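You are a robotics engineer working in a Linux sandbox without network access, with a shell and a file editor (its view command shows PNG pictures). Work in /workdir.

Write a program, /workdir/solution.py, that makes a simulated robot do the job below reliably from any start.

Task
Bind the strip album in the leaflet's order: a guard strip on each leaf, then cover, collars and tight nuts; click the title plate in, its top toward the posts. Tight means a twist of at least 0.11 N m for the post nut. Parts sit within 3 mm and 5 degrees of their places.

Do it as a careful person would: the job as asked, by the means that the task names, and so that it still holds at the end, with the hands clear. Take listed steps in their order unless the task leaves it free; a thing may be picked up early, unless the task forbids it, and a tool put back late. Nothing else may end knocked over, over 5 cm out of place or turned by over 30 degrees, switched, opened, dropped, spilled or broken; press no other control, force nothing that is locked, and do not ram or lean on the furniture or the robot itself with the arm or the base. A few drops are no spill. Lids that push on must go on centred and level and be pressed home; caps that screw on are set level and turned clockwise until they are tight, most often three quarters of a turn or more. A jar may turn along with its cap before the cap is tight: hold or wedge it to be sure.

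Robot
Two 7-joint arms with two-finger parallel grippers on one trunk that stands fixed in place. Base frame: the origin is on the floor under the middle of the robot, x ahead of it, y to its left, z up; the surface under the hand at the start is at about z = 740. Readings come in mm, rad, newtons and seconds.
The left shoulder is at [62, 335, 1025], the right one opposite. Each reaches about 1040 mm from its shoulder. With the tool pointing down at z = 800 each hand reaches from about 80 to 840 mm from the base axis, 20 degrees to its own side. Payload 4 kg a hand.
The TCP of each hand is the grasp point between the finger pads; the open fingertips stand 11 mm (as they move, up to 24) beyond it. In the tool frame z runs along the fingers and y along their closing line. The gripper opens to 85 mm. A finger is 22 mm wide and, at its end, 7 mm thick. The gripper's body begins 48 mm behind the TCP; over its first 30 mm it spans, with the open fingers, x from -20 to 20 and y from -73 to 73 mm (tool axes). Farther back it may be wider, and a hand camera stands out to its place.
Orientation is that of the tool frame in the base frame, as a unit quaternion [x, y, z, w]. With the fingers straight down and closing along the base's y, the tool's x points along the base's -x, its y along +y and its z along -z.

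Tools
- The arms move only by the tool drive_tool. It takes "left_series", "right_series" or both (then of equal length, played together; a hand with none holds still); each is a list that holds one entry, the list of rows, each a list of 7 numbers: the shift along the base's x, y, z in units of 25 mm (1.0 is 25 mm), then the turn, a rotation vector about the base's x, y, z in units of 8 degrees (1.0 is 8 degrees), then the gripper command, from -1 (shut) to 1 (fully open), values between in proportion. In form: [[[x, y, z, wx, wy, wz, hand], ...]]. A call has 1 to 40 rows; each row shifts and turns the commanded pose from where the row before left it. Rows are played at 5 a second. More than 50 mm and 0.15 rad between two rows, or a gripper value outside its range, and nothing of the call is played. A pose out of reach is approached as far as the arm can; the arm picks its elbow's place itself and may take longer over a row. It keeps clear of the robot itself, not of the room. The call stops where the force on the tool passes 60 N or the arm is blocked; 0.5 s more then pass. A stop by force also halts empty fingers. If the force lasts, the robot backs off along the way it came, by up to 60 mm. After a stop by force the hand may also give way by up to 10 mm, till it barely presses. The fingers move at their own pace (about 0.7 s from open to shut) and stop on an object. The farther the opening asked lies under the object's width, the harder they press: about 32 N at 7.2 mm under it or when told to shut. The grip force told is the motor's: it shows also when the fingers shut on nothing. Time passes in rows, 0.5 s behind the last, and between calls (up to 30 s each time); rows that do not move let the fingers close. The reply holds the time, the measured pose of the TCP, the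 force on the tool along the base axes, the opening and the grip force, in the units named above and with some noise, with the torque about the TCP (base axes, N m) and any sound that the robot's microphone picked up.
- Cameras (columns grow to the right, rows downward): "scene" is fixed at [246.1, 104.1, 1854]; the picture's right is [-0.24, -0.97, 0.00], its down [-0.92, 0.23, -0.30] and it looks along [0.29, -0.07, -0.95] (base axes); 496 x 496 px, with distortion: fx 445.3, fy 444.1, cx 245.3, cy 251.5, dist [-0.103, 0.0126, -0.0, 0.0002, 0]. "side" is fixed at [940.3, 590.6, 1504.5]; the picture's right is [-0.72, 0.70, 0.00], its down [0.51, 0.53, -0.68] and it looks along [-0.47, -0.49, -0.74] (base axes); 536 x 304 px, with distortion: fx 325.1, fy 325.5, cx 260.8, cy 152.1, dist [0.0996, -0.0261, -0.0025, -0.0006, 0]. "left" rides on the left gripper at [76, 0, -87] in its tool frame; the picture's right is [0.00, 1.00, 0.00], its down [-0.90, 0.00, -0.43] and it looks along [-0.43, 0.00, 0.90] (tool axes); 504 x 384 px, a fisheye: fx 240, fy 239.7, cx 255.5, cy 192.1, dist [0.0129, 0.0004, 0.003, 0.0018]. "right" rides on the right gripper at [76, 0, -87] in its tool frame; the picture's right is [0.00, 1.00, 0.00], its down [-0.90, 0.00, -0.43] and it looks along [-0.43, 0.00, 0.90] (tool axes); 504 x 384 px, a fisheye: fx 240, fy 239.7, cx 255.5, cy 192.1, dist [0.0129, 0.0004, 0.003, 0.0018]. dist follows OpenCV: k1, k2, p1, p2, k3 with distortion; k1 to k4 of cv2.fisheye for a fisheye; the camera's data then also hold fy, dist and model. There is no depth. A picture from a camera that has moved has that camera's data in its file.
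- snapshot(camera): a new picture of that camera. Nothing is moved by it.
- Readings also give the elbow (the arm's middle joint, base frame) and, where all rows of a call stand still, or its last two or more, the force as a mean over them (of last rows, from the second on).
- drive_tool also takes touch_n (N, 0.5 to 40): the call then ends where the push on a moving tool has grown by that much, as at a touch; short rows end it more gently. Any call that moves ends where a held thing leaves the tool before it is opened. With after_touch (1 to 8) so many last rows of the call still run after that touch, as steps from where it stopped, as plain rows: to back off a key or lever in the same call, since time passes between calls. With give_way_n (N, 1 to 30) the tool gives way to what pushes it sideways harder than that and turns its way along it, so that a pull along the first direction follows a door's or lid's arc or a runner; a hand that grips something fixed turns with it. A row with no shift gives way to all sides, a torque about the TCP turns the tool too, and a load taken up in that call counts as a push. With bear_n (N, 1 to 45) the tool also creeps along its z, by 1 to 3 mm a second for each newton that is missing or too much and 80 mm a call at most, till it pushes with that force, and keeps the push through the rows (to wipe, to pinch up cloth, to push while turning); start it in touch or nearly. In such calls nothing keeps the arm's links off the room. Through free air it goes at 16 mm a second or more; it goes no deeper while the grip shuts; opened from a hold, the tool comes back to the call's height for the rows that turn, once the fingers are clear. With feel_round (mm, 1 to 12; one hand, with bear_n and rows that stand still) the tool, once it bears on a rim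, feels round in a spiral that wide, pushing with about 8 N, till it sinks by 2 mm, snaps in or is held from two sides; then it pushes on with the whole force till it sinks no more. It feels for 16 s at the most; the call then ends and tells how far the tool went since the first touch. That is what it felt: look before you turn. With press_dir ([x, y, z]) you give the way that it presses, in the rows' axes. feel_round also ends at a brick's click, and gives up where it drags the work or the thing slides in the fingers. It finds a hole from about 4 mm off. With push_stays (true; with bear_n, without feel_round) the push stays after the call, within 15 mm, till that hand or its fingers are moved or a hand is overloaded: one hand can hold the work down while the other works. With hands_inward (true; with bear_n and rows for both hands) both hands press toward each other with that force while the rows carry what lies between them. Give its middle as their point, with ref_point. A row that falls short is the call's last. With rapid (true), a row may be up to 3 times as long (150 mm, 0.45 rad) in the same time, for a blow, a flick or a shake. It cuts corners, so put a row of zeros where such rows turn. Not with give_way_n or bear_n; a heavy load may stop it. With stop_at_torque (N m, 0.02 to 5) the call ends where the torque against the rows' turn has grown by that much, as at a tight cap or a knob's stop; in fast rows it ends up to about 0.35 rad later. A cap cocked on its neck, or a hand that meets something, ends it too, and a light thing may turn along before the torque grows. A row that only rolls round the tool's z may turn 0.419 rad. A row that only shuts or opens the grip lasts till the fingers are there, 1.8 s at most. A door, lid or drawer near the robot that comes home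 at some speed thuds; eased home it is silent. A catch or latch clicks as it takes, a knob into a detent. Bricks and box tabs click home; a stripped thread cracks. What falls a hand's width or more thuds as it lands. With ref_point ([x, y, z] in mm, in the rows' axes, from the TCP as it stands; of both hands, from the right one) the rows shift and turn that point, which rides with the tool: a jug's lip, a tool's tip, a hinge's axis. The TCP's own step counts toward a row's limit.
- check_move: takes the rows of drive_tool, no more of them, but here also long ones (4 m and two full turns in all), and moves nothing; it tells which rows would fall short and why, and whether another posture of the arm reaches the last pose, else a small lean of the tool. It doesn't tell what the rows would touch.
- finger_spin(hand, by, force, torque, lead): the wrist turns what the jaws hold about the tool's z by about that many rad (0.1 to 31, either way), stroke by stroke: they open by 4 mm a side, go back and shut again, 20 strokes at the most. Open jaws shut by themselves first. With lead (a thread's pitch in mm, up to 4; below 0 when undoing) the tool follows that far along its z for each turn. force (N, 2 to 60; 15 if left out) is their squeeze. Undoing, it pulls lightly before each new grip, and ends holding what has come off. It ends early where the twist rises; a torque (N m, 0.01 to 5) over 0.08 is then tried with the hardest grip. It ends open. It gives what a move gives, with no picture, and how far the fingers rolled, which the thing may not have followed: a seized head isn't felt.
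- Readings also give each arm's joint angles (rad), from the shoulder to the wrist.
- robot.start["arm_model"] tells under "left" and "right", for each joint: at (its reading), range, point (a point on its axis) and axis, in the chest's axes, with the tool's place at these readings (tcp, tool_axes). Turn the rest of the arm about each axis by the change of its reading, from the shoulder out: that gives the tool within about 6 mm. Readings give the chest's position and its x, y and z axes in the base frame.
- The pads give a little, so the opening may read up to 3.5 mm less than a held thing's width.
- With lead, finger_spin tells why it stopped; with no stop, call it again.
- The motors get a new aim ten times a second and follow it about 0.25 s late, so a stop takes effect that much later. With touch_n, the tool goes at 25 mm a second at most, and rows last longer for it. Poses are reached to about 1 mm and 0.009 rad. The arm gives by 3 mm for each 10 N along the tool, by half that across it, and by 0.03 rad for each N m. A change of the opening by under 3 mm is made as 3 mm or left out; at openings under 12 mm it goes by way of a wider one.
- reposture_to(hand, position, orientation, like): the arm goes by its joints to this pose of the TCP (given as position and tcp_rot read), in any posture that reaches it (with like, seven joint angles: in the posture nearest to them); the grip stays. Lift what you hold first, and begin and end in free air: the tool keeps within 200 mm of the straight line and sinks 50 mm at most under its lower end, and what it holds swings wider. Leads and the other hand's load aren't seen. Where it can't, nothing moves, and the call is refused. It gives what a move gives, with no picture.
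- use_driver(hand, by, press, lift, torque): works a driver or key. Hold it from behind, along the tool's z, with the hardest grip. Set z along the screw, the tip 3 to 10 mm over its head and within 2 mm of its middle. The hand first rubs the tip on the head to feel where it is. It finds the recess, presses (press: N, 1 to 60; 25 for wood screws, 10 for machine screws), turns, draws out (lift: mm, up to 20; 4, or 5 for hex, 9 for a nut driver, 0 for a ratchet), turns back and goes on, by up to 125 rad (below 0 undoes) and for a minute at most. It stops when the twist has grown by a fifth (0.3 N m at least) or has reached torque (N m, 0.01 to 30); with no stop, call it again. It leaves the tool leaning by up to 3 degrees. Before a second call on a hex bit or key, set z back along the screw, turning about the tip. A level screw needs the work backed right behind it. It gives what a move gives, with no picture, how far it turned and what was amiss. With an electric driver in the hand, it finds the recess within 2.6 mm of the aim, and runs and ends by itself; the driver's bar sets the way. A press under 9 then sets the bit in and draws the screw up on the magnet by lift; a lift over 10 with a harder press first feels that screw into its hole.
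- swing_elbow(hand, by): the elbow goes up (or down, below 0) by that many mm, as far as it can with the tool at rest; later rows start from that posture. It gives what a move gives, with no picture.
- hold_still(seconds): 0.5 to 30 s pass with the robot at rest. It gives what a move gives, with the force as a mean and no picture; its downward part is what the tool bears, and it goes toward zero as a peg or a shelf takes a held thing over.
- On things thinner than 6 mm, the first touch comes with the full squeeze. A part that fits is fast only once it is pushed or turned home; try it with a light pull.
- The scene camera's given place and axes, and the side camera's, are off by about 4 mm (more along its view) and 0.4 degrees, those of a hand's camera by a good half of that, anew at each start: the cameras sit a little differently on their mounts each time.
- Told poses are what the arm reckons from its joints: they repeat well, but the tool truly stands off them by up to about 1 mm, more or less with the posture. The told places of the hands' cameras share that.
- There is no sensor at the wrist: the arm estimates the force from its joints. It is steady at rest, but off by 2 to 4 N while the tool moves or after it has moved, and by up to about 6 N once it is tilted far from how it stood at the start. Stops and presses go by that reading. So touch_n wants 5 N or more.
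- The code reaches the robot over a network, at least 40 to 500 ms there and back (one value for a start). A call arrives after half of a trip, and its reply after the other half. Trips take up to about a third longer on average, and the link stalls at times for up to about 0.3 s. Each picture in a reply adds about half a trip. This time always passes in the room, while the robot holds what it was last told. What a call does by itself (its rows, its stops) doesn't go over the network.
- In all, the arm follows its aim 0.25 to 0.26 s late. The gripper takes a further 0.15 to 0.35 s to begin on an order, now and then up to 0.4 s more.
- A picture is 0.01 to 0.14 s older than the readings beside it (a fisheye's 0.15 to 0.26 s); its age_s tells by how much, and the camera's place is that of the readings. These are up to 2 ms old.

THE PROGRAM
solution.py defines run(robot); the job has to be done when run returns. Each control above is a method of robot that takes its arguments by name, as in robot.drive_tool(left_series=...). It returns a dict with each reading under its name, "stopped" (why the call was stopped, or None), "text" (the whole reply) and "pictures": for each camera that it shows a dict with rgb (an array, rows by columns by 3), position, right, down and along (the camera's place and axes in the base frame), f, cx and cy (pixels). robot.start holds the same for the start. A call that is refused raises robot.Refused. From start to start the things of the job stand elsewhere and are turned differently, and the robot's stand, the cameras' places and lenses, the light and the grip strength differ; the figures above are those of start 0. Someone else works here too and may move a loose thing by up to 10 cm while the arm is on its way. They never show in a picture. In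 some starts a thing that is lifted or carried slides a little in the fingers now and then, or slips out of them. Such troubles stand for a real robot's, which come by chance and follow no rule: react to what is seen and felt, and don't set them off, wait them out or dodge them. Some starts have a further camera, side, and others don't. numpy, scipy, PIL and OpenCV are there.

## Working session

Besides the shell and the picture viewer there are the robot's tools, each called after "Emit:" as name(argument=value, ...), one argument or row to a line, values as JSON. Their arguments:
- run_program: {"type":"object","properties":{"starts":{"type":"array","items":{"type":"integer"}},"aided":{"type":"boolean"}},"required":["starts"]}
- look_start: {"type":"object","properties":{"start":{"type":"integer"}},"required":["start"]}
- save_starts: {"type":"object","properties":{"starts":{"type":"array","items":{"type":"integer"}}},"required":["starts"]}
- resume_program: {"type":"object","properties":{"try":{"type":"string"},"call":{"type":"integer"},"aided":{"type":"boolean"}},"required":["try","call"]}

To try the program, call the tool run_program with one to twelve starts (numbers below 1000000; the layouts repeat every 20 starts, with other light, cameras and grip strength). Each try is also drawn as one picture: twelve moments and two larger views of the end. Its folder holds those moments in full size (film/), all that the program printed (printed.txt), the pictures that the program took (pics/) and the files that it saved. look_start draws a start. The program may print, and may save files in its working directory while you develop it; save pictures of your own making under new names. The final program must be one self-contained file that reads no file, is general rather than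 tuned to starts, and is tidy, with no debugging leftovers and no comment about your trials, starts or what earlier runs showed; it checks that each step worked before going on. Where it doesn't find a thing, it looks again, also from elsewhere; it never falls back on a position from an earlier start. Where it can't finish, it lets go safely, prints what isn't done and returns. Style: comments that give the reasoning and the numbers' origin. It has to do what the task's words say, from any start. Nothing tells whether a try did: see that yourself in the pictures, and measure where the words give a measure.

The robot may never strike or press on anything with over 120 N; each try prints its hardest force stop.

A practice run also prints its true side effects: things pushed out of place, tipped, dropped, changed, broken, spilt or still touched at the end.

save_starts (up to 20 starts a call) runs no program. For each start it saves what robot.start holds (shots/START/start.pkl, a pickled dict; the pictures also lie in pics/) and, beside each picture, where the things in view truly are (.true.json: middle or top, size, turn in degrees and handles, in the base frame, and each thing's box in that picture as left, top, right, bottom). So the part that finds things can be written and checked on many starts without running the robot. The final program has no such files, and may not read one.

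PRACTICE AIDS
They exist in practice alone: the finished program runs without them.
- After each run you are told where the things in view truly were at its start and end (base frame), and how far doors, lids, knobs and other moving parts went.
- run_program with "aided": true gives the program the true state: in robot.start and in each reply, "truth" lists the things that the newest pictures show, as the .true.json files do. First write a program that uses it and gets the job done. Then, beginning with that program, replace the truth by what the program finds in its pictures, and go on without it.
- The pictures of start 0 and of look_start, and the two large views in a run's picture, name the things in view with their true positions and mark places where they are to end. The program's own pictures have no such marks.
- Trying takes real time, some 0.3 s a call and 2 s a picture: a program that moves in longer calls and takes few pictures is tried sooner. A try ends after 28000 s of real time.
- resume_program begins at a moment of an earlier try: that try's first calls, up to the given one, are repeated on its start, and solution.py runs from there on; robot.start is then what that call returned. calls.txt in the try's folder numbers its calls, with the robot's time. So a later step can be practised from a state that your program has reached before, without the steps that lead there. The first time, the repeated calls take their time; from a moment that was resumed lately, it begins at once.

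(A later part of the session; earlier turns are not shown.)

Emit:
run_program(
  starts=[0,1,2,3,4,5,6,7,8,9,12,15],
  aided=true,
)

```text
start 0: the program ran to its end; ended at 99 s after 52 calls; force stops 0; side effects: none; picture: runs/012_start0/film.png
truly, at the start (base frame, mm): album back board middle [584.0, -2.0, 773.0], turned -173.0 degrees; yellow album leaf middle [595.0, -171.0, 753.0], turned -75.0 degrees; guard strip middle [416.0, 369.0, 752.0], turned -90.0 degrees; blue album leaf middle [431.0, 165.0, 753.0], turned -97.0 degrees; guard strip middle [461.0, 368.0, 752.0], turned -90.0 degrees; red album leaf middle [511.0, -194.0, 753.0], turned -75.0 degrees; guard strip middle [506.0, 368.0, 752.0], turned -90.0 degrees; green album leaf middle [604.0, 143.0, 753.0], turned -97.0 degrees; guard strip middle [551.0, 368.0, 752.0], turned -90.0 degrees; orange album leaf middle [427.0, -216.0, 753.0], turned -75.0 degrees; guard strip middle [596.0, 368.0, 752.0], turned -90.0 degrees; purple album leaf middle [517.0, 154.0, 753.0], turned -97.0 degrees; guard strip middle [641.0, 367.0, 752.0], turned -90.0 degrees; album cover middle [483.0, -409.0, 753.0], turned -117.0 degrees; post collar middle [682.0, -136.0, 743.0], turned 67.0 degrees; post collar middle [674.0, 175.0, 743.0], turned -48.0 degrees
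truly, at the end (base frame, mm): album back board middle [584.0, -2.0, 773.0], turned -173.0 degrees; yellow album leaf middle [595.0, -171.0, 753.0], turned -75.0 degrees; guard strip middle [416.0, 369.0, 752.0], turned -90.0 degrees; blue album leaf middle [431.0, 165.0, 753.0], turned -97.0 degrees; guard strip middle [461.0, 368.0, 752.0], turned -90.0 degrees; red album leaf middle [511.0, -194.0, 753.0], turned -75.0 degrees; guard strip middle [506.0, 368.0, 752.0], turned -90.0 degrees; green album leaf middle [604.0, 143.0, 753.0], turned -97.0 degrees; guard strip middle [551.0, 368.0, 752.0], turned -90.0 degrees; orange album leaf middle [427.0, -216.0, 753.0], turned -75.0 degrees; guard strip middle [596.0, 368.0, 752.0], turned -90.0 degrees; purple album leaf middle [517.0, 154.0, 753.0], turned -97.0 degrees; guard strip middle [641.0, 367.0, 752.0], turned -90.0 degrees; album cover middle [483.0, -409.0, 753.0], turned -117.0 degrees; post collar middle [682.0, -136.0, 743.0], turned 67.0 degrees; post collar middle [674.0, 175.0, 743.0], turned -48.0 degrees
[] 0

start 1: the program ran to its end; ended at 82 s after 52 calls; force stops 0; side effects: none; picture: runs/012_start1/film.png
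truly, at the start (base frame, mm): album back board middle [490.0, -70.0, 773.0], turned -119.0 degrees; yellow album leaf middle [684.0, -258.0, 753.0], turned -89.0 degrees; guard strip middle [449.0, 303.0, 752.0], turned -90.0 degrees; blue album leaf middle [502.0, 124.0, 753.0], turned -104.0 degrees; guard strip middle [494.0, 303.0, 752.0], turned -90.0 degrees; red album leaf middle [597.0, -261.0, 753.0], turned -89.0 degrees; guard strip middle [539.0, 303.0, 752.0], turned -90.0 degrees; green album leaf middle [671.0, 83.0, 753.0], turned -104.0 degrees; guard strip middle [584.0, 303.0, 752.0], turned -90.0 degrees; orange album leaf middle [510.0, -263.0, 753.0], turned -89.0 degrees; guard strip middle [629.0, 303.0, 752.0], turned -90.0 degrees; purple album leaf middle [586.0, 103.0, 753.0], turned -104.0 degrees; guard strip middle [674.0, 303.0, 752.0], turned -90.0 degrees; album cover middle [498.0, -459.0, 753.0], turned -105.0 degrees; post collar middle [353.0, 279.0, 743.0], turned -127.0 degrees; post collar middle [639.0, -25.0, 743.0], turned -99.0 degrees
truly, at the end (base frame, mm): album back board middle [490.0, -70.0, 773.0], turned -119.0 degrees; yellow album leaf middle [684.0, -258.0, 753.0], turned -89.0 degrees; guard strip middle [449.0, 303.0, 752.0], turned -90.0 degrees; blue album leaf middle [502.0, 124.0, 753.0], turned -104.0 degrees; guard strip middle [494.0, 303.0, 752.0], turned -90.0 degrees; red album leaf middle [597.0, -261.0, 753.0], turned -89.0 degrees; guard strip middle [539.0, 303.0, 752.0], turned -90.0 degrees; green album leaf middle [671.0, 83.0, 753.0], turned -104.0 degrees; guard strip middle [584.0, 303.0, 752.0], turned -90.0 degrees; orange album leaf middle [510.0, -263.0, 753.0], turned -89.0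 degrees; guard strip middle [629.0, 303.0, 752.0], turned -90.0 degrees; purple album leaf middle [586.0, 103.0, 753.0], turned -104.0 degrees; guard strip middle [674.0, 303.0, 752.0], turned -90.0 degrees; album cover middle [498.0, -459.0, 753.0], turned -105.0 degrees; post collar middle [353.0, 279.0, 743.0], turned -127.0 degrees; post collar middle [639.0, -25.0, 743.0], turned -99.0 degrees
[] 0

start 2: the program ran to its end; ended at 76 s after 52 calls; force stops 0; side effects: none; picture: runs/012_start2/film.png
truly, at the start (base frame, mm): album back board middle [576.0, -25.0, 773.0], turned 178.0 degrees; yellow album leaf middle [593.0, -153.0, 753.0], turned -89.0 degrees; guard strip middle [410.0, 420.0, 752.0], turned -87.0 degrees; blue album leaf middle [483.0, 124.0, 753.0], turned -91.0 degrees; guard strip middle [455.0, 422.0, 752.0], turned -87.0 degrees; red album leaf middle [506.0, -155.0, 753.0], turned -89.0 degrees; guard strip middle [500.0, 425.0, 752.0], turned -87.0 degrees; green album leaf middle [657.0, 122.0, 753.0], turned -91.0 degrees; guard strip middle [545.0, 427.0, 752.0], turned -87.0 degrees; orange album leaf middle [419.0, -156.0, 753.0], turned -89.0 degrees; guard strip middle [590.0, 429.0, 752.0], turned -87.0 degrees; purple album leaf middle [570.0, 123.0, 753.0], turned -91.0 degrees; guard strip middle [634.0, 431.0, 752.0], turned -87.0 degrees; album cover middle [563.0, -373.0, 753.0], turned -78.0 degrees; post collar middle [449.0, 284.0, 743.0], turned 10.0 degrees; post collar middle [470.0, 5.0, 743.0], turned 28.0 degrees
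truly, at the end (base frame, mm): album back board middle [576.0, -25.0, 773.0], turned 178.0 degrees; yellow album leaf middle [593.0, -153.0, 753.0], turned -89.0 degrees; guard strip middle [410.0, 420.0, 752.0], turned -87.0 degrees; blue album leaf middle [483.0, 124.0, 753.0], turned -91.0 degrees; guard strip middle [455.0, 422.0, 752.0], turned -87.0 degrees; red album leaf middle [506.0, -155.0, 753.0], turned -89.0 degrees; guard strip middle [500.0, 425.0, 752.0], turned -87.0 degrees; green album leaf middle [657.0, 122.0, 753.0], turned -91.0 degrees; guard strip middle [545.0, 427.0, 752.0], turned -87.0 degrees; orange album leaf middle [419.0, -156.0, 753.0], turned -89.0 degrees; guard strip middle [590.0, 429.0, 752.0], turned -87.0 degrees; purple album leaf middle [570.0, 123.0, 753.0], turned -91.0 degrees; guard strip middle [634.0, 431.0, 752.0], turned -87.0 degrees; album cover middle [563.0, -373.0, 753.0], turned -78.0 degrees; post collar middle [371.0, 281.0, 743.0], turned 5.0 degrees; post collar middle [470.0, 5.0, 743.0], turned 28.0 degrees
[] 0

start 3: the program crashed; ended at 71 s after 50 calls; force stops 0; side effects: none; picture: runs/012_start3/film.png
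truly, at the start (base frame, mm): album back board middle [475.0, -8.0, 773.0], turned -88.0 degrees; yellow album leaf middle [520.0, -202.0, 753.0], turned -93.0 degrees; guard strip middle [276.0, 359.0, 752.0], turned -96.0 degrees; blue album leaf middle [342.0, 158.0, 753.0], turned -86.0 degrees; guard strip middle [321.0, 355.0, 752.0], turned -96.0 degrees; red album leaf middle [433.0, -198.0, 753.0], turned -93.0 degrees; guard strip middle [366.0, 351.0, 752.0], turned -96.0 degrees; green album leaf middle [516.0, 171.0, 753.0], turned -86.0 degrees; guard strip middle [411.0, 346.0, 752.0], turned -96.0 degrees; orange album leaf middle [346.0, -194.0, 753.0], turned -93.0 degrees; guard strip middle [456.0, 342.0, 752.0], turned -96.0 degrees; purple album leaf middle [429.0, 165.0, 753.0], turned -86.0 degrees; guard strip middle [500.0, 338.0, 752.0], turned -96.0 degrees; album cover middle [613.0, -330.0, 753.0], turned -90.0 degrees; post collar middle [286.0, -179.0, 743.0], turned -173.0 degrees; post collar middle [263.0, -303.0, 743.0], turned -43.0 degrees
truly, at the end (base frame, mm): album back board middle [475.0, -8.0, 773.0], turned -88.0 degrees; yellow album leaf middle [520.0, -202.0, 753.0], turned -93.0 degrees; guard strip middle [276.0, 359.0, 752.0], turned -96.0 degrees; blue album leaf middle [342.0, 158.0, 753.0], turned -86.0 degrees; guard strip middle [321.0, 355.0, 752.0], turned -96.0 degrees; red album leaf middle [433.0, -198.0, 753.0], turned -93.0 degrees; guard strip middle [366.0, 351.0, 752.0], turned -96.0 degrees; green album leaf middle [516.0, 171.0, 753.0], turned -86.0 degrees; guard strip middle [411.0, 346.0, 752.0], turned -96.0 degrees; orange album leaf middle [346.0, -194.0, 753.0], turned -93.0 degrees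; guard strip middle [456.0, 342.0, 752.0], turned -96.0 degrees; purple album leaf middle [429.0, 165.0, 753.0], turned -86.0 degrees; guard strip middle [500.0, 338.0, 752.0], turned -96.0 degrees; album cover middle [613.0, -330.0, 753.0], turned -90.0 degrees; post collar middle [286.0, -179.0, 743.0], turned -173.0 degrees; post collar middle [263.0, -303.0, 743.0], turned -43.0 degrees
Traceback (most recent call last):
  File "solution.py", line 534, in run
    R=_Rec(robot); _run(R)
                   ~~~~^^^
  File "solution.py", line 494, in run
    if T[1,3]<=0: close(Rr,pose(*T[:3,3],yaw_of(Rr.aim)),800)
                  ~~~~~^^^^^^^^^^^^^^^^^^^^^^^^^^^^^^^^^^^^^^
  File "solution.py", line 482, in close
    a.move(at_height(a.aim,860),at_height(T,860),at_height(T,z)); look(a)
    ~~~~~~^^^^^^^^^^^^^^^^^^^^^^^^^^^^^^^^^^^^^^^^^^^^^^^^^^^^^^
  File "solution.py", line 457, in move
    raise Trouble(f"the {self.name} arm did not get there ({self.stopped or 'fell short'})")
<run_path>.Trouble: the right arm did not get there (fell short)

start 4: the program ran to its end; ended at 84 s after 52 calls; force stops 0; side effects: none; picture: runs/012_start4/film.png
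truly, at the start (base frame, mm): album back board middle [534.0, 25.0, 773.0], turned -105.0 degrees; yellow album leaf middle [513.0, -155.0, 753.0], turned -98.0 degrees; guard strip middle [370.0, 399.0, 752.0], turned -90.0 degrees; blue album leaf middle [393.0, 205.0, 753.0], turned -87.0 degrees; guard strip middle [415.0, 399.0, 752.0], turned -90.0 degrees; red album leaf middle [427.0, -142.0, 753.0], turned -98.0 degrees; guard strip middle [460.0, 399.0, 752.0], turned -90.0 degrees; green album leaf middle [567.0, 214.0, 753.0], turned -87.0 degrees; guard strip middle [505.0, 399.0, 752.0], turned -90.0 degrees; orange album leaf middle [341.0, -129.0, 753.0], turned -98.0 degrees; guard strip middle [550.0, 399.0, 752.0], turned -90.0 degrees; purple album leaf middle [480.0, 209.0, 753.0], turned -87.0 degrees; guard strip middle [595.0, 400.0, 752.0], turned -90.0 degrees; album cover middle [642.0, -377.0, 753.0], turned -114.0 degrees; post collar middle [624.0, 33.0, 743.0], turned 175.0 degrees; post collar middle [374.0, 47.0, 743.0], turned 146.0 degrees
truly, at the end (base frame, mm): album back board middle [534.0, 25.0, 773.0], turned -105.0 degrees; yellow album leaf middle [513.0, -155.0, 753.0], turned -98.0 degrees; guard strip middle [370.0, 399.0, 752.0], turned -90.0 degrees; blue album leaf middle [393.0, 205.0, 753.0], turned -87.0 degrees; guard strip middle [415.0, 399.0, 752.0], turned -90.0 degrees; red album leaf middle [427.0, -142.0, 753.0], turned -98.0 degrees; guard strip middle [460.0, 399.0, 752.0], turned -90.0 degrees; green album leaf middle [567.0, 214.0, 753.0], turned -87.0 degrees; guard strip middle [505.0, 399.0, 752.0], turned -90.0 degrees; orange album leaf middle [341.0, -129.0, 753.0], turned -98.0 degrees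; guard strip middle [550.0, 399.0, 752.0], turned -90.0 degrees; purple album leaf middle [480.0, 209.0, 753.0], turned -87.0 degrees; guard strip middle [595.0, 400.0, 752.0], turned -90.0 degrees; album cover middle [642.0, -377.0, 753.0], turned -114.0 degrees; post collar middle [624.0, 33.0, 743.0], turned 175.0 degrees; post collar middle [374.0, 47.0, 743.0], turned 146.0 degrees
[] 0

start 5: the program ran to its end; ended at 81 s after 54 calls; force stops 0; side effects: none; picture: runs/012_start5/film.png
truly, at the start (base frame, mm): album back board middle [440.0, 29.0, 773.0], turned -92.0 degrees; yellow album leaf middle [460.0, -138.0, 753.0], turned -85.0 degrees; guard strip middle [404.0, 427.0, 752.0], turned -99.0 degrees; blue album leaf middle [301.0, 219.0, 753.0], turned -94.0 degrees; guard strip middle [448.0, 420.0, 752.0], turned -99.0 degrees; red album leaf middle [374.0, -144.0, 753.0], turned -85.0 degrees; guard strip middle [492.0, 413.0, 752.0], turned -99.0 degrees; green album leaf middle [475.0, 208.0, 753.0], turned -94.0 degrees; guard strip middle [537.0, 405.0, 752.0], turned -99.0 degrees; orange album leaf middle [287.0, -151.0, 753.0], turned -85.0 degrees; guard strip middle [581.0, 398.0, 752.0], turned -99.0 degrees; purple album leaf middle [388.0, 214.0, 753.0], turned -94.0 degrees; guard strip middle [626.0, 390.0, 752.0], turned -99.0 degrees; album cover middle [527.0, -376.0, 753.0], turned -104.0 degrees; post collar middle [500.0, 143.0, 743.0], turned 128.0 degrees; post collar middle [379.0, 13.0, 743.0], turned -112.0 degrees
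truly, at the end (base frame, mm): album back board middle [440.0, 29.0, 773.0], turned -92.0 degrees; yellow album leaf middle [460.0, -138.0, 753.0], turned -85.0 degrees; guard strip middle [404.0, 427.0, 752.0], turned -99.0 degrees; blue album leaf middle [301.0, 219.0, 753.0], turned -94.0 degrees; guard strip middle [448.0, 420.0, 752.0], turned -99.0 degrees; red album leaf middle [374.0, -144.0, 753.0], turned -85.0 degrees; guard strip middle [492.0, 413.0, 752.0], turned -99.0 degrees; green album leaf middle [475.0, 208.0, 753.0], turned -94.0 degrees; guard strip middle [537.0, 405.0, 752.0], turned -99.0 degrees; orange album leaf middle [287.0, -151.0, 753.0], turned -85.0 degrees; guard strip middle [581.0, 398.0, 752.0], turned -99.0 degrees; purple album leaf middle [388.0, 214.0, 753.0], turned -94.0 degrees; guard strip middle [626.0, 390.0, 752.0], turned -99.0 degrees; album cover middle [527.0, -376.0, 753.0], turned -104.0 degrees; post collar middle [500.0, 143.0, 743.0], turned 128.0 degrees; post collar middle [379.0, 13.0, 743.0], turned -112.0 degrees
['[-0.3, -85.61, 0.0, 0.0, 0.0, 0.0]'] 0

start 6: the program ran to its end; ended at 77 s after 54 calls; force stops 0; side effects: none; picture: runs/012_start6/film.png
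truly, at the start (base frame, mm): album back board middle [603.0, 26.0, 773.0], turned 77.0 degrees; yellow album leaf middle [645.0, -158.0, 753.0], turned -89.0 degrees; guard strip middle [509.0, 420.0, 752.0], turned -100.0 degrees; blue album leaf middle [501.0, 201.0, 753.0], turned -91.0 degrees; guard strip middle [553.0, 412.0, 752.0], turned -100.0 degrees; red album leaf middle [558.0, -159.0, 753.0], turned -89.0 degrees; guard strip middle [597.0, 404.0, 752.0], turned -100.0 degrees; green album leaf middle [675.0, 198.0, 753.0], turned -91.0 degrees; guard strip middle [642.0, 397.0, 752.0], turned -100.0 degrees; orange album leaf middle [471.0, -161.0, 753.0], turned -89.0 degrees; guard strip middle [686.0, 389.0, 752.0], turned -100.0 degrees; purple album leaf middle [588.0, 200.0, 753.0], turned -91.0 degrees; guard strip middle [730.0, 381.0, 752.0], turned -100.0 degrees; album cover middle [743.0, -349.0, 753.0], turned -117.0 degrees; post collar middle [585.0, -261.0, 743.0], turned -155.0 degrees; post collar middle [435.0, 202.0, 743.0], turned -135.0 degrees
truly, at the end (base frame, mm): album back board middle [603.0, 26.0, 773.0], turned 77.0 degrees; yellow album leaf middle [645.0, -158.0, 753.0], turned -89.0 degrees; guard strip middle [509.0, 420.0, 752.0], turned -100.0 degrees; blue album leaf middle [501.0, 201.0, 753.0], turned -91.0 degrees; guard strip middle [553.0, 412.0, 752.0], turned -100.0 degrees; red album leaf middle [558.0, -159.0, 753.0], turned -89.0 degrees; guard strip middle [597.0, 404.0, 752.0], turned -100.0 degrees; green album leaf middle [675.0, 198.0, 753.0], turned -91.0 degrees; guard strip middle [642.0, 397.0, 752.0], turned -100.0 degrees; orange album leaf middle [471.0, -161.0, 753.0], turned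 -89.0 degrees; guard strip middle [686.0, 389.0, 752.0], turned -100.0 degrees; purple album leaf middle [588.0, 200.0, 753.0], turned -91.0 degrees; guard strip middle [730.0, 381.0, 752.0], turned -100.0 degrees; album cover middle [743.0, -349.0, 753.0], turned -117.0 degrees; post collar middle [585.0, -261.0, 743.0], turned -155.0 degrees; post collar middle [435.0, 202.0, 743.0], turned -135.0 degrees
[] 0

start 7: the program ran to its end; ended at 73 s after 54 calls; force stops 0; side effects: none; picture: runs/012_start7/film.png
truly, at the start (base frame, mm): album back board middle [488.0, 12.0, 773.0], turned -86.0 degrees; yellow album leaf middle [571.0, -163.0, 753.0], turned -85.0 degrees; guard strip middle [405.0, 367.0, 752.0], turned -76.0 degrees; blue album leaf middle [336.0, 187.0, 753.0], turned -82.0 degrees; guard strip middle [448.0, 378.0, 752.0], turned -76.0 degrees; red album leaf middle [484.0, -170.0, 753.0], turned -85.0 degrees; guard strip middle [492.0, 388.0, 752.0], turned -76.0 degrees; green album leaf middle [508.0, 211.0, 753.0], turned -82.0 degrees; guard strip middle [536.0, 399.0, 752.0], turned -76.0 degrees; orange album leaf middle [398.0, -178.0, 753.0], turned -85.0 degrees; guard strip middle [579.0, 410.0, 752.0], turned -76.0 degrees; purple album leaf middle [422.0, 199.0, 753.0], turned -82.0 degrees; guard strip middle [623.0, 420.0, 752.0], turned -76.0 degrees; album cover middle [566.0, -357.0, 753.0], turned -62.0 degrees; post collar middle [568.0, 77.0, 743.0], turned -11.0 degrees; post collar middle [398.0, 25.0, 743.0], turned 30.0 degrees
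truly, at the end (base frame, mm): album back board middle [488.0, 12.0, 773.0], turned -86.0 degrees; yellow album leaf middle [571.0, -163.0, 753.0], turned -85.0 degrees; guard strip middle [405.0, 367.0, 752.0], turned -76.0 degrees; blue album leaf middle [336.0, 187.0, 753.0], turned -82.0 degrees; guard strip middle [448.0, 378.0, 752.0], turned -76.0 degrees; red album leaf middle [484.0, -170.0, 753.0], turned -85.0 degrees; guard strip middle [492.0, 388.0, 752.0], turned -76.0 degrees; green album leaf middle [508.0, 211.0, 753.0], turned -82.0 degrees; guard strip middle [536.0, 399.0, 752.0], turned -76.0 degrees; orange album leaf middle [398.0, -178.0, 753.0], turned -85.0 degrees; guard strip middle [579.0, 410.0, 752.0], turned -76.0 degrees; purple album leaf middle [422.0, 199.0, 753.0], turned -82.0 degrees; guard strip middle [623.0, 420.0, 752.0], turned -76.0 degrees; album cover middle [566.0, -357.0, 753.0], turned -62.0 degrees; post collar middle [568.0, 77.0, 743.0], turned -11.0 degrees; post collar middle [398.0, 25.0, 743.0], turned 30.0 degrees
[] 0

start 8: the program ran to its end; ended at 94 s after 52 calls; force stops 0; side effects: none; picture: runs/012_start8/film.png
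truly, at the start (base frame, mm): album back board middle [566.0, 12.0, 773.0], turned -19.0 degrees; yellow album leaf middle [600.0, -134.0, 753.0], turned -79.0 degrees; guard strip middle [421.0, 396.0, 752.0], turned -82.0 degrees; blue album leaf middle [495.0, 199.0, 753.0], turned -93.0 degrees; guard strip middle [466.0, 402.0, 752.0], turned -82.0 degrees; red album leaf middle [514.0, -151.0, 753.0], turned -79.0 degrees; guard strip middle [510.0, 408.0, 752.0], turned -82.0 degrees; green album leaf middle [669.0, 190.0, 753.0], turned -93.0 degrees; guard strip middle [555.0, 414.0, 752.0], turned -82.0 degrees; orange album leaf middle [429.0, -168.0, 753.0], turned -79.0 degrees; guard strip middle [599.0, 420.0, 752.0], turned -82.0 degrees; purple album leaf middle [582.0, 194.0, 753.0], turned -93.0 degrees; guard strip middle [644.0, 426.0, 752.0], turned -82.0 degrees; album cover middle [772.0, -293.0, 753.0], turned -99.0 degrees; post collar middle [582.0, 100.0, 743.0], turned 121.0 degrees; post collar middle [415.0, 4.0, 743.0], turned -52.0 degrees
truly, at the end (base frame, mm): album back board middle [566.0, 12.0, 773.0], turned -19.0 degrees; yellow album leaf middle [600.0, -134.0, 753.0], turned -79.0 degrees; guard strip middle [421.0, 396.0, 752.0], turned -82.0 degrees; blue album leaf middle [495.0, 199.0, 753.0], turned -93.0 degrees; guard strip middle [466.0, 402.0, 752.0], turned -82.0 degrees; red album leaf middle [514.0, -151.0, 753.0], turned -79.0 degrees; guard strip middle [510.0, 408.0, 752.0], turned -82.0 degrees; green album leaf middle [669.0, 190.0, 753.0], turned -93.0 degrees; guard strip middle [555.0, 414.0, 752.0], turned -82.0 degrees; orange album leaf middle [429.0, -168.0, 753.0], turned -79.0 degrees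; guard strip middle [599.0, 420.0, 752.0], turned -82.0 degrees; purple album leaf middle [582.0, 194.0, 753.0], turned -93.0 degrees; guard strip middle [644.0, 426.0, 752.0], turned -82.0 degrees; album cover middle [772.0, -293.0, 753.0], turned -99.0 degrees; post collar middle [582.0, 100.0, 743.0], turned 121.0 degrees; post collar middle [415.0, 4.0, 743.0], turned -52.0 degrees
[] 0

start 9: the program ran to its end; ended at 104 s after 54 calls; force stops 0; side effects: none; picture: runs/012_start9/film.png
truly, at the start (base frame, mm): album back board middle [466.0, 61.0, 773.0], turned -94.0 degrees; yellow album leaf middle [566.0, -108.0, 753.0], turned -86.0 degrees; guard strip middle [323.0, 468.0, 752.0], turned -90.0 degrees; blue album leaf middle [417.0, 263.0, 753.0], turned -93.0 degrees; guard strip middle [368.0, 468.0, 752.0], turned -90.0 degrees; red album leaf middle [479.0, -114.0, 753.0], turned -86.0 degrees; guard strip middle [413.0, 469.0, 752.0], turned -90.0 degrees; green album leaf middle [591.0, 255.0, 753.0], turned -93.0 degrees; guard strip middle [458.0, 469.0, 752.0], turned -90.0 degrees; orange album leaf middle [393.0, -120.0, 753.0], turned -86.0 degrees; guard strip middle [503.0, 469.0, 752.0], turned -90.0 degrees; purple album leaf middle [504.0, 259.0, 753.0], turned -93.0 degrees; guard strip middle [548.0, 469.0, 752.0], turned -90.0 degrees; album cover middle [546.0, -298.0, 753.0], turned -104.0 degrees; post collar middle [325.0, 153.0, 743.0], turned 120.0 degrees; post collar middle [355.0, 34.0, 743.0], turned 171.0 degrees
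truly, at the end (base frame, mm): album back board middle [466.0, 61.0, 773.0], turned -94.0 degrees; yellow album leaf middle [566.0, -108.0, 753.0], turned -86.0 degrees; guard strip middle [323.0, 468.0, 752.0], turned -90.0 degrees; blue album leaf middle [417.0, 263.0, 753.0], turned -93.0 degrees; guard strip middle [368.0, 468.0, 752.0], turned -90.0 degrees; red album leaf middle [479.0, -114.0, 753.0], turned -86.0 degrees; guard strip middle [413.0, 469.0, 752.0], turned -90.0 degrees; green album leaf middle [591.0, 255.0, 753.0], turned -93.0 degrees; guard strip middle [458.0, 469.0, 752.0], turned -90.0 degrees; orange album leaf middle [393.0, -120.0, 753.0], turned -86.0 degrees; guard strip middle [503.0, 469.0, 752.0], turned -90.0 degrees; purple album leaf middle [504.0, 259.0, 753.0], turned -93.0 degrees; guard strip middle [548.0, 469.0, 752.0], turned -90.0 degrees; album cover middle [546.0, -298.0, 753.0], turned -104.0 degrees; post collar middle [325.0, 153.0, 743.0], turned 120.0 degrees; post collar middle [355.0, 34.0, 743.0], turned 171.0 degrees
[] 0

start 12: the program crashed; ended at 15 s after 9 calls; force stops 0; side effects: none; picture: runs/012_start12/film.png
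truly, at the start (base frame, mm): album back board middle [697.0, -25.0, 773.0], turned -72.0 degrees; yellow album leaf middle [690.0, -203.0, 753.0], turned -86.0 degrees; guard strip middle [554.0, 379.0, 752.0], turned -104.0 degrees; blue album leaf middle [543.0, 165.0, 753.0], turned -90.0 degrees; guard strip middle [598.0, 368.0, 752.0], turned -104.0 degrees; red album leaf middle [603.0, -209.0, 753.0], turned -86.0 degrees; guard strip middle [641.0, 357.0, 752.0], turned -104.0 degrees; green album leaf middle [717.0, 165.0, 753.0], turned -90.0 degrees; guard strip middle [685.0, 346.0, 752.0], turned -104.0 degrees; orange album leaf middle [516.0, -214.0, 753.0], turned -86.0 degrees; guard strip middle [729.0, 335.0, 752.0], turned -104.0 degrees; purple album leaf middle [630.0, 165.0, 753.0], turned -90.0 degrees; guard strip middle [772.0, 325.0, 752.0], turned -104.0 degrees; album cover middle [788.0, -379.0, 753.0], turned -81.0 degrees; post collar middle [783.0, 164.0, 743.0], turned -177.0 degrees; post collar middle [467.0, 61.0, 743.0], turned -139.0 degrees
truly, at the end (base frame, mm): album back board middle [697.0, -25.0, 773.0], turned -72.0 degrees; yellow album leaf middle [690.0, -203.0, 753.0], turned -86.0 degrees; guard strip middle [554.0, 379.0, 752.0], turned -104.0 degrees; blue album leaf middle [543.0, 165.0, 753.0], turned -90.0 degrees; guard strip middle [598.0, 368.0, 752.0], turned -104.0 degrees; red album leaf middle [603.0, -209.0, 753.0], turned -86.0 degrees; guard strip middle [641.0, 357.0, 752.0], turned -104.0 degrees; green album leaf middle [717.0, 165.0, 753.0], turned -90.0 degrees; guard strip middle [685.0, 346.0, 752.0], turned -104.0 degrees; orange album leaf middle [516.0, -214.0, 753.0], turned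 -86.0 degrees; guard strip middle [729.0, 335.0, 752.0], turned -104.0 degrees; purple album leaf middle [630.0, 165.0, 753.0], turned -90.0 degrees; guard strip middle [772.0, 325.0, 752.0], turned -104.0 degrees; album cover middle [788.0, -379.0, 753.0], turned -81.0 degrees; post collar middle [783.0, 164.0, 743.0], turned -177.0 degrees; post collar middle [467.0, 61.0, 743.0], turned -139.0 degrees
Traceback (most recent call last):
  File "solution.py", line 534, in run
    R=_Rec(robot); _run(R)
                   ~~~~^^^
  File "solution.py", line 483, in run
    cal(L)
    ~~~^^^
  File "solution.py", line 479, in cal
    if a.strain(t)<140: a.move(t); look(a)
                        ~~~~~~^^^
  File "solution.py", line 457, in move
    raise Trouble(f"the {self.name} arm did not get there ({self.stopped or 'fell short'})")
<run_path>.Trouble: the left arm did not get there (fell short)

start 15: the program crashed; ended at 73 s after 48 calls; force stops 0; side effects: none; picture: runs/012_start15/film.png
truly, at the start (base frame, mm): album back board middle [622.0, 49.0, 773.0], turned -88.0 degrees; yellow album leaf middle [710.0, -133.0, 753.0], turned -87.0 degrees; guard strip middle [612.0, 412.0, 752.0], turned -95.0 degrees; blue album leaf middle [513.0, 209.0, 753.0], turned -84.0 degrees; guard strip middle [657.0, 408.0, 752.0], turned -95.0 degrees; red album leaf middle [623.0, -138.0, 753.0], turned -87.0 degrees; guard strip middle [701.0, 404.0, 752.0], turned -95.0 degrees; green album leaf middle [686.0, 228.0, 753.0], turned -84.0 degrees; guard strip middle [746.0, 400.0, 752.0], turned -95.0 degrees; orange album leaf middle [536.0, -143.0, 753.0], turned -87.0 degrees; guard strip middle [791.0, 395.0, 752.0], turned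 -95.0 degrees; purple album leaf middle [599.0, 219.0, 753.0], turned -84.0 degrees; guard strip middle [836.0, 391.0, 752.0], turned -95.0 degrees; album cover middle [581.0, -344.0, 753.0], turned -58.0 degrees; post collar middle [451.0, -254.0, 743.0], turned -130.0 degrees; post collar middle [729.0, -7.0, 743.0], turned -159.0 degrees
truly, at the end (base frame, mm): album back board middle [622.0, 49.0, 773.0], turned -88.0 degrees; yellow album leaf middle [710.0, -133.0, 753.0], turned -87.0 degrees; guard strip middle [612.0, 412.0, 752.0], turned -95.0 degrees; blue album leaf middle [513.0, 209.0, 753.0], turned -84.0 degrees; guard strip middle [657.0, 408.0, 752.0], turned -95.0 degrees; red album leaf middle [623.0, -138.0, 753.0], turned -87.0 degrees; guard strip middle [701.0, 404.0, 752.0], turned -95.0 degrees; green album leaf middle [686.0, 228.0, 753.0], turned -84.0 degrees; guard strip middle [746.0, 400.0, 752.0], turned -95.0 degrees; orange album leaf middle [536.0, -143.0, 753.0], turned -87.0 degrees; guard strip middle [791.0, 395.0, 752.0], turned -95.0 degrees; purple album leaf middle [599.0, 219.0, 753.0], turned -84.0 degrees; guard strip middle [836.0, 391.0, 752.0], turned -95.0 degrees; album cover middle [581.0, -344.0, 753.0], turned -58.0 degrees; post collar middle [451.0, -254.0, 743.0], turned -130.0 degrees; post collar middle [729.0, -7.0, 743.0], turned -159.0 degrees
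Traceback (most recent call last):
  File "solution.py", line 534, in run
    R=_Rec(robot); _run(R)
                   ~~~~^^^
  File "solution.py", line 494, in run
    if T[1,3]<=0: close(Rr,pose(*T[:3,3],yaw_of(Rr.aim)),800)
                  ~~~~~^^^^^^^^^^^^^^^^^^^^^^^^^^^^^^^^^^^^^^
  File "solution.py", line 482, in close
    a.move(at_height(a.aim,860),at_height(T,860),at_height(T,z)); look(a)
    ~~~~~~^^^^^^^^^^^^^^^^^^^^^^^^^^^^^^^^^^^^^^^^^^^^^^^^^^^^^^
  File "solution.py", line 457, in move
    raise Trouble(f"the {self.name} arm did not get there ({self.stopped or 'fell short'})")
<run_path>.Trouble: the right arm did not get there (fell short)
```

```bash
cd /workdir; ls -lt --time-style=full-iso runs/012*/printed.txt | cut -c40-
```

```text
 01:06:37.752017348 +0000 runs/012_start0/printed.txt
 01:06:36.916017317 +0000 runs/012_start5/printed.txt
 01:06:33.300017185 +0000 runs/012_start7/printed.txt
 01:06:27.564016975 +0000 runs/012_start15/printed.txt
 01:06:03.637725250 +0000 runs/012_start2/printed.txt
 01:05:59.916015965 +0000 runs/012_start1/printed.txt
 01:05:54.428015764 +0000 runs/012_start3/printed.txt
 01:05:37.480015145 +0000 runs/012_start9/printed.txt
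 01:05:30.664014896 +0000 runs/012_start8/printed.txt
 01:05:26.604014747 +0000 runs/012_start4/printed.txt
 01:05:24.812014682 +0000 runs/012_start6/printed.txt
 01:04:15.324012142 +0000 runs/012_start12/printed.txt
```

```bash
cd /workdir && ls && ls src && wc -l src/* && cat src/a_geo.py src/b_view.py
```

```text
all.txt
base0.py
dev.py
lib0.py
meas.py
par.pkl
pics
runs
shots
solution.py
src
start0
t1.py
t2.py
v
x1.py
x2.py
x3.py
x4.py
x5.py
a_geo.py
b_view.py
c_edges.py
d_parts.py
e_arm.py
z_dev.py
   69 src/a_geo.py
   96 src/b_view.py
  164 src/c_edges.py
   47 src/d_parts.py
   84 src/e_arm.py
   36 src/z_dev.py
  496 total
"""Binds the strip album: leaves and guard strips, cover, title plate, collars and nuts."""
import copy
import itertools

import cv2
import numpy as np
from scipy.optimize import linear_sum_assignment
from scipy.spatial.transform import Rotation

# Lengths are in mm and angles in degrees. A pose is a 4 x 4 matrix in the base frame.
TABLE = 740.0
RAIL = 10.0
BOARD = (150.0, 60.0, 8.0)
POSTS = ((-50.0, 20.0), (50.0, 20.0))
POST_R, POST_TOP = 2.5, 65.5
HOLE_R = 3.2
UP = np.array([0.0, 0.0, 1.0])


# ---------------------------------------------------------------- poses

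def pose(x=0.0, y=0.0, z=0.0, yaw=0.0):
    return twist([x, y, z, 0, 0, yaw])


def twist(six):
    """The pose given by a shift and a rotation vector."""
    out = np.eye(4)
    out[:3, :3] = cv2.Rodrigues(np.radians(np.array(six[3:], float)))[0]
    out[:3, 3] = six[:3]
    return out


def untwist(t):
    return np.r_[t[:3, 3], Rotation.from_matrix(t[:3, :3]).as_rotvec(degrees=True)]


def inv(t):
    return np.linalg.inv(t)


def apply(t, points):
    return np.asarray(points, float) @ t[:3, :3].T + t[:3, 3]


def wrap(angle):
    return (angle + 180.0) % 360.0 - 180.0


def yaw_of(t):
    """Taken from the y axis, which stays level when a part or the tool pitches."""
    return np.degrees(np.arctan2(-t[0, 1], t[1, 1]))


def tilt_of(t):
    return np.degrees(np.arccos(min(1.0, abs(t[2, 2]))))


def at_height(t, z):
    out = t.copy()
    out[2, 3] = z
    return out


def apart(a, b):
    return np.hypot(*(a[:2, 3] - b[:2, 3]))


DOWN = twist([0, 0, 0, 0, 180, 0])


# ---------------------------------------------------------------- pictures

def reach(gap):
    """How far the fingertips stand beyond the TCP. They swing on 57.5 mm links:
    11 mm when open, 20 at a gap of 56 and 24.5 when nearly shut."""
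    return np.sqrt(57.5 ** 2 - (gap / 2 - 5.6) ** 2) - 33.0


class View:
    """A picture with its camera's geometry."""

    def __init__(self, picture):
        self.rgb = np.asarray(picture["rgb"], np.float32)
        self.focal = np.array([picture["f"], picture.get("fy", picture["f"])])
        self.centre = np.array([picture["cx"], picture["cy"]])
        self.dist = np.r_[np.asarray(picture.get("dist", []), float), np.zeros(5)]
        self.fisheye = picture.get("model") == "fisheye"
        axes = np.array([picture["right"], picture["down"], picture["along"]], float).T
        self.pose = twist([*picture["position"], *Rotation.from_matrix(axes).as_rotvec(degrees=True)])
        self.hand, self.blockers = None, []
        self.clear = np.zeros(self.rgb.shape[:2], np.uint8)
        self.clear[3:-3, 3:-3] = 1

    def project(self, points, camera=None):
        c = apply(inv(self.pose if camera is None else camera), points)
        k = self.dist
        if self.fisheye:
            r = np.hypot(c[..., 0], c[..., 1]) + 1e-9
            t = np.arctan2(r, c[..., 2])
            q = t * t
            xy = c[..., :2] * (t * (1 + q * (k[0] + q * (k[1] + q * (k[2] + q * k[3])))) / r)[..., None]
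        else:
            a, b = np.moveaxis(np.clip(c[..., :2] / np.maximum(c[..., 2:], 1.0), -1.3, 1.3), -1, 0)
            q = a * a + b * b
            s = 1 + q * (k[0] + q * (k[1] + q * k[4]))
            xy = np.stack([a * s + 2 * k[2] * a * b + k[3] * (q + 2 * a * a),
                           b * s + 2 * k[3] * a * b + k[2] * (q + 2 * b * b)], -1)
        return xy * self.focal + self.centre

    def ride(self, hand, mount, gap):
        """Puts the camera on a hand and masks the gripper and the fisheye's dark corners."""
        self.hand, self.pose = hand, hand @ mount
        rows, cols = self.clear.shape
        v, u = np.mgrid[:rows, :cols]
        self.clear[np.hypot(u - self.centre[0], v - self.centre[1]) > 1.08 * self.focal[0]] = 0
        tip, y = reach(gap), gap / 2
        solids = [[(12, y - .7, tip + 1), (12, y + 8.5, tip + 1), (12, y - .7, tip - 39), (12, y + 20, tip - 39)],
                  [(15, y + 3, tip - 36), (15, y + 39, tip - 41), (15, 76, -56), (15, 60, -80), (15, 12, -80)],
                  [(20, y + 1, tip - 42), (20, y + 16, tip - 42), (20, 6, -80), (20, 22, -80)],
                  [(22, 0, -53), (22, 40, -53), (38, 0, -84), (38, 40, -84)]]
        for solid, side in itertools.product(solids, (1, -1)):
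            corners = [(s * a, side * b, c) for a, b, c in solid for s in (1, -1)]
            hull = cv2.convexHull(self.project(apply(hand @ DOWN, corners)).round().astype(np.int32))
            cv2.fillConvexPoly(self.clear, hull, 0)
        return self

    def brass(self):
        """The view with each pixel's lack of blue as its brightness. Brass mirrors the room,
        so its own brightness is patchy, but this share is even all over it."""
        red, green, blue = np.moveaxis(self.rgb, 2, 0)
        out = copy.copy(self)
        out.rgb = np.dstack([np.clip(300 * (1.3 * green - 0.3 * red - blue) / (green + 20), 0, 255)] * 3)
        return out

    def sample(self, uv):
        flat = uv.reshape(len(uv), -1, 2).astype(np.float32)
        colour = cv2.remap(self.rgb, flat[..., 0], flat[..., 1], cv2.INTER_CUBIC)
        return np.clip(colour, 0, 255).reshape(*uv.shape[:-1], 3)

    def sees(self, points, uv=None):
        """Which points are in the picture and not behind the gripper or a known box."""
        uv = self.project(points) if uv is None else uv
        pixel = np.clip(uv.round().astype(int), 0, np.array(self.clear.shape[::-1]) - 1)
        ok = self.clear[pixel[..., 1], pixel[..., 0]] > 0
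        for where, size in self.blockers:
            ok &= ~behind_box(apply(inv(where), points), apply(inv(where), self.pose[:3, 3]), size, 1.2)
        return ok

    def plan(self, where, half, step):
        """The picture redrawn on the x-y plane of a pose (rows along its y), and where that is valid."""
        nx, ny = (int(round(h / step)) for h in half)
        y, x = np.mgrid[-ny:ny + 1, -nx:nx + 1] * float(step)
        points = apply(where, np.dstack([x, y, 0 * x]))
        uv = self.project(points)
        return self.sample(uv), self.sees(points, uv)


def behind_box(points, eye, size, margin):
    """Whether a box that stands centred on z = 0 lies between the points and the eye."""
    high = np.array([size[0] / 2 + margin, size[1] / 2 + margin, size[2]])
    ray = eye - points + 1e-9
    a, b = (high * (-1, -1, 0) - points) / ray, (high - points) / ray
    leaves = np.maximum(a, b).min(-1)
    return (np.minimum(a, b).max(-1) < leaves) & (leaves > 0)
```

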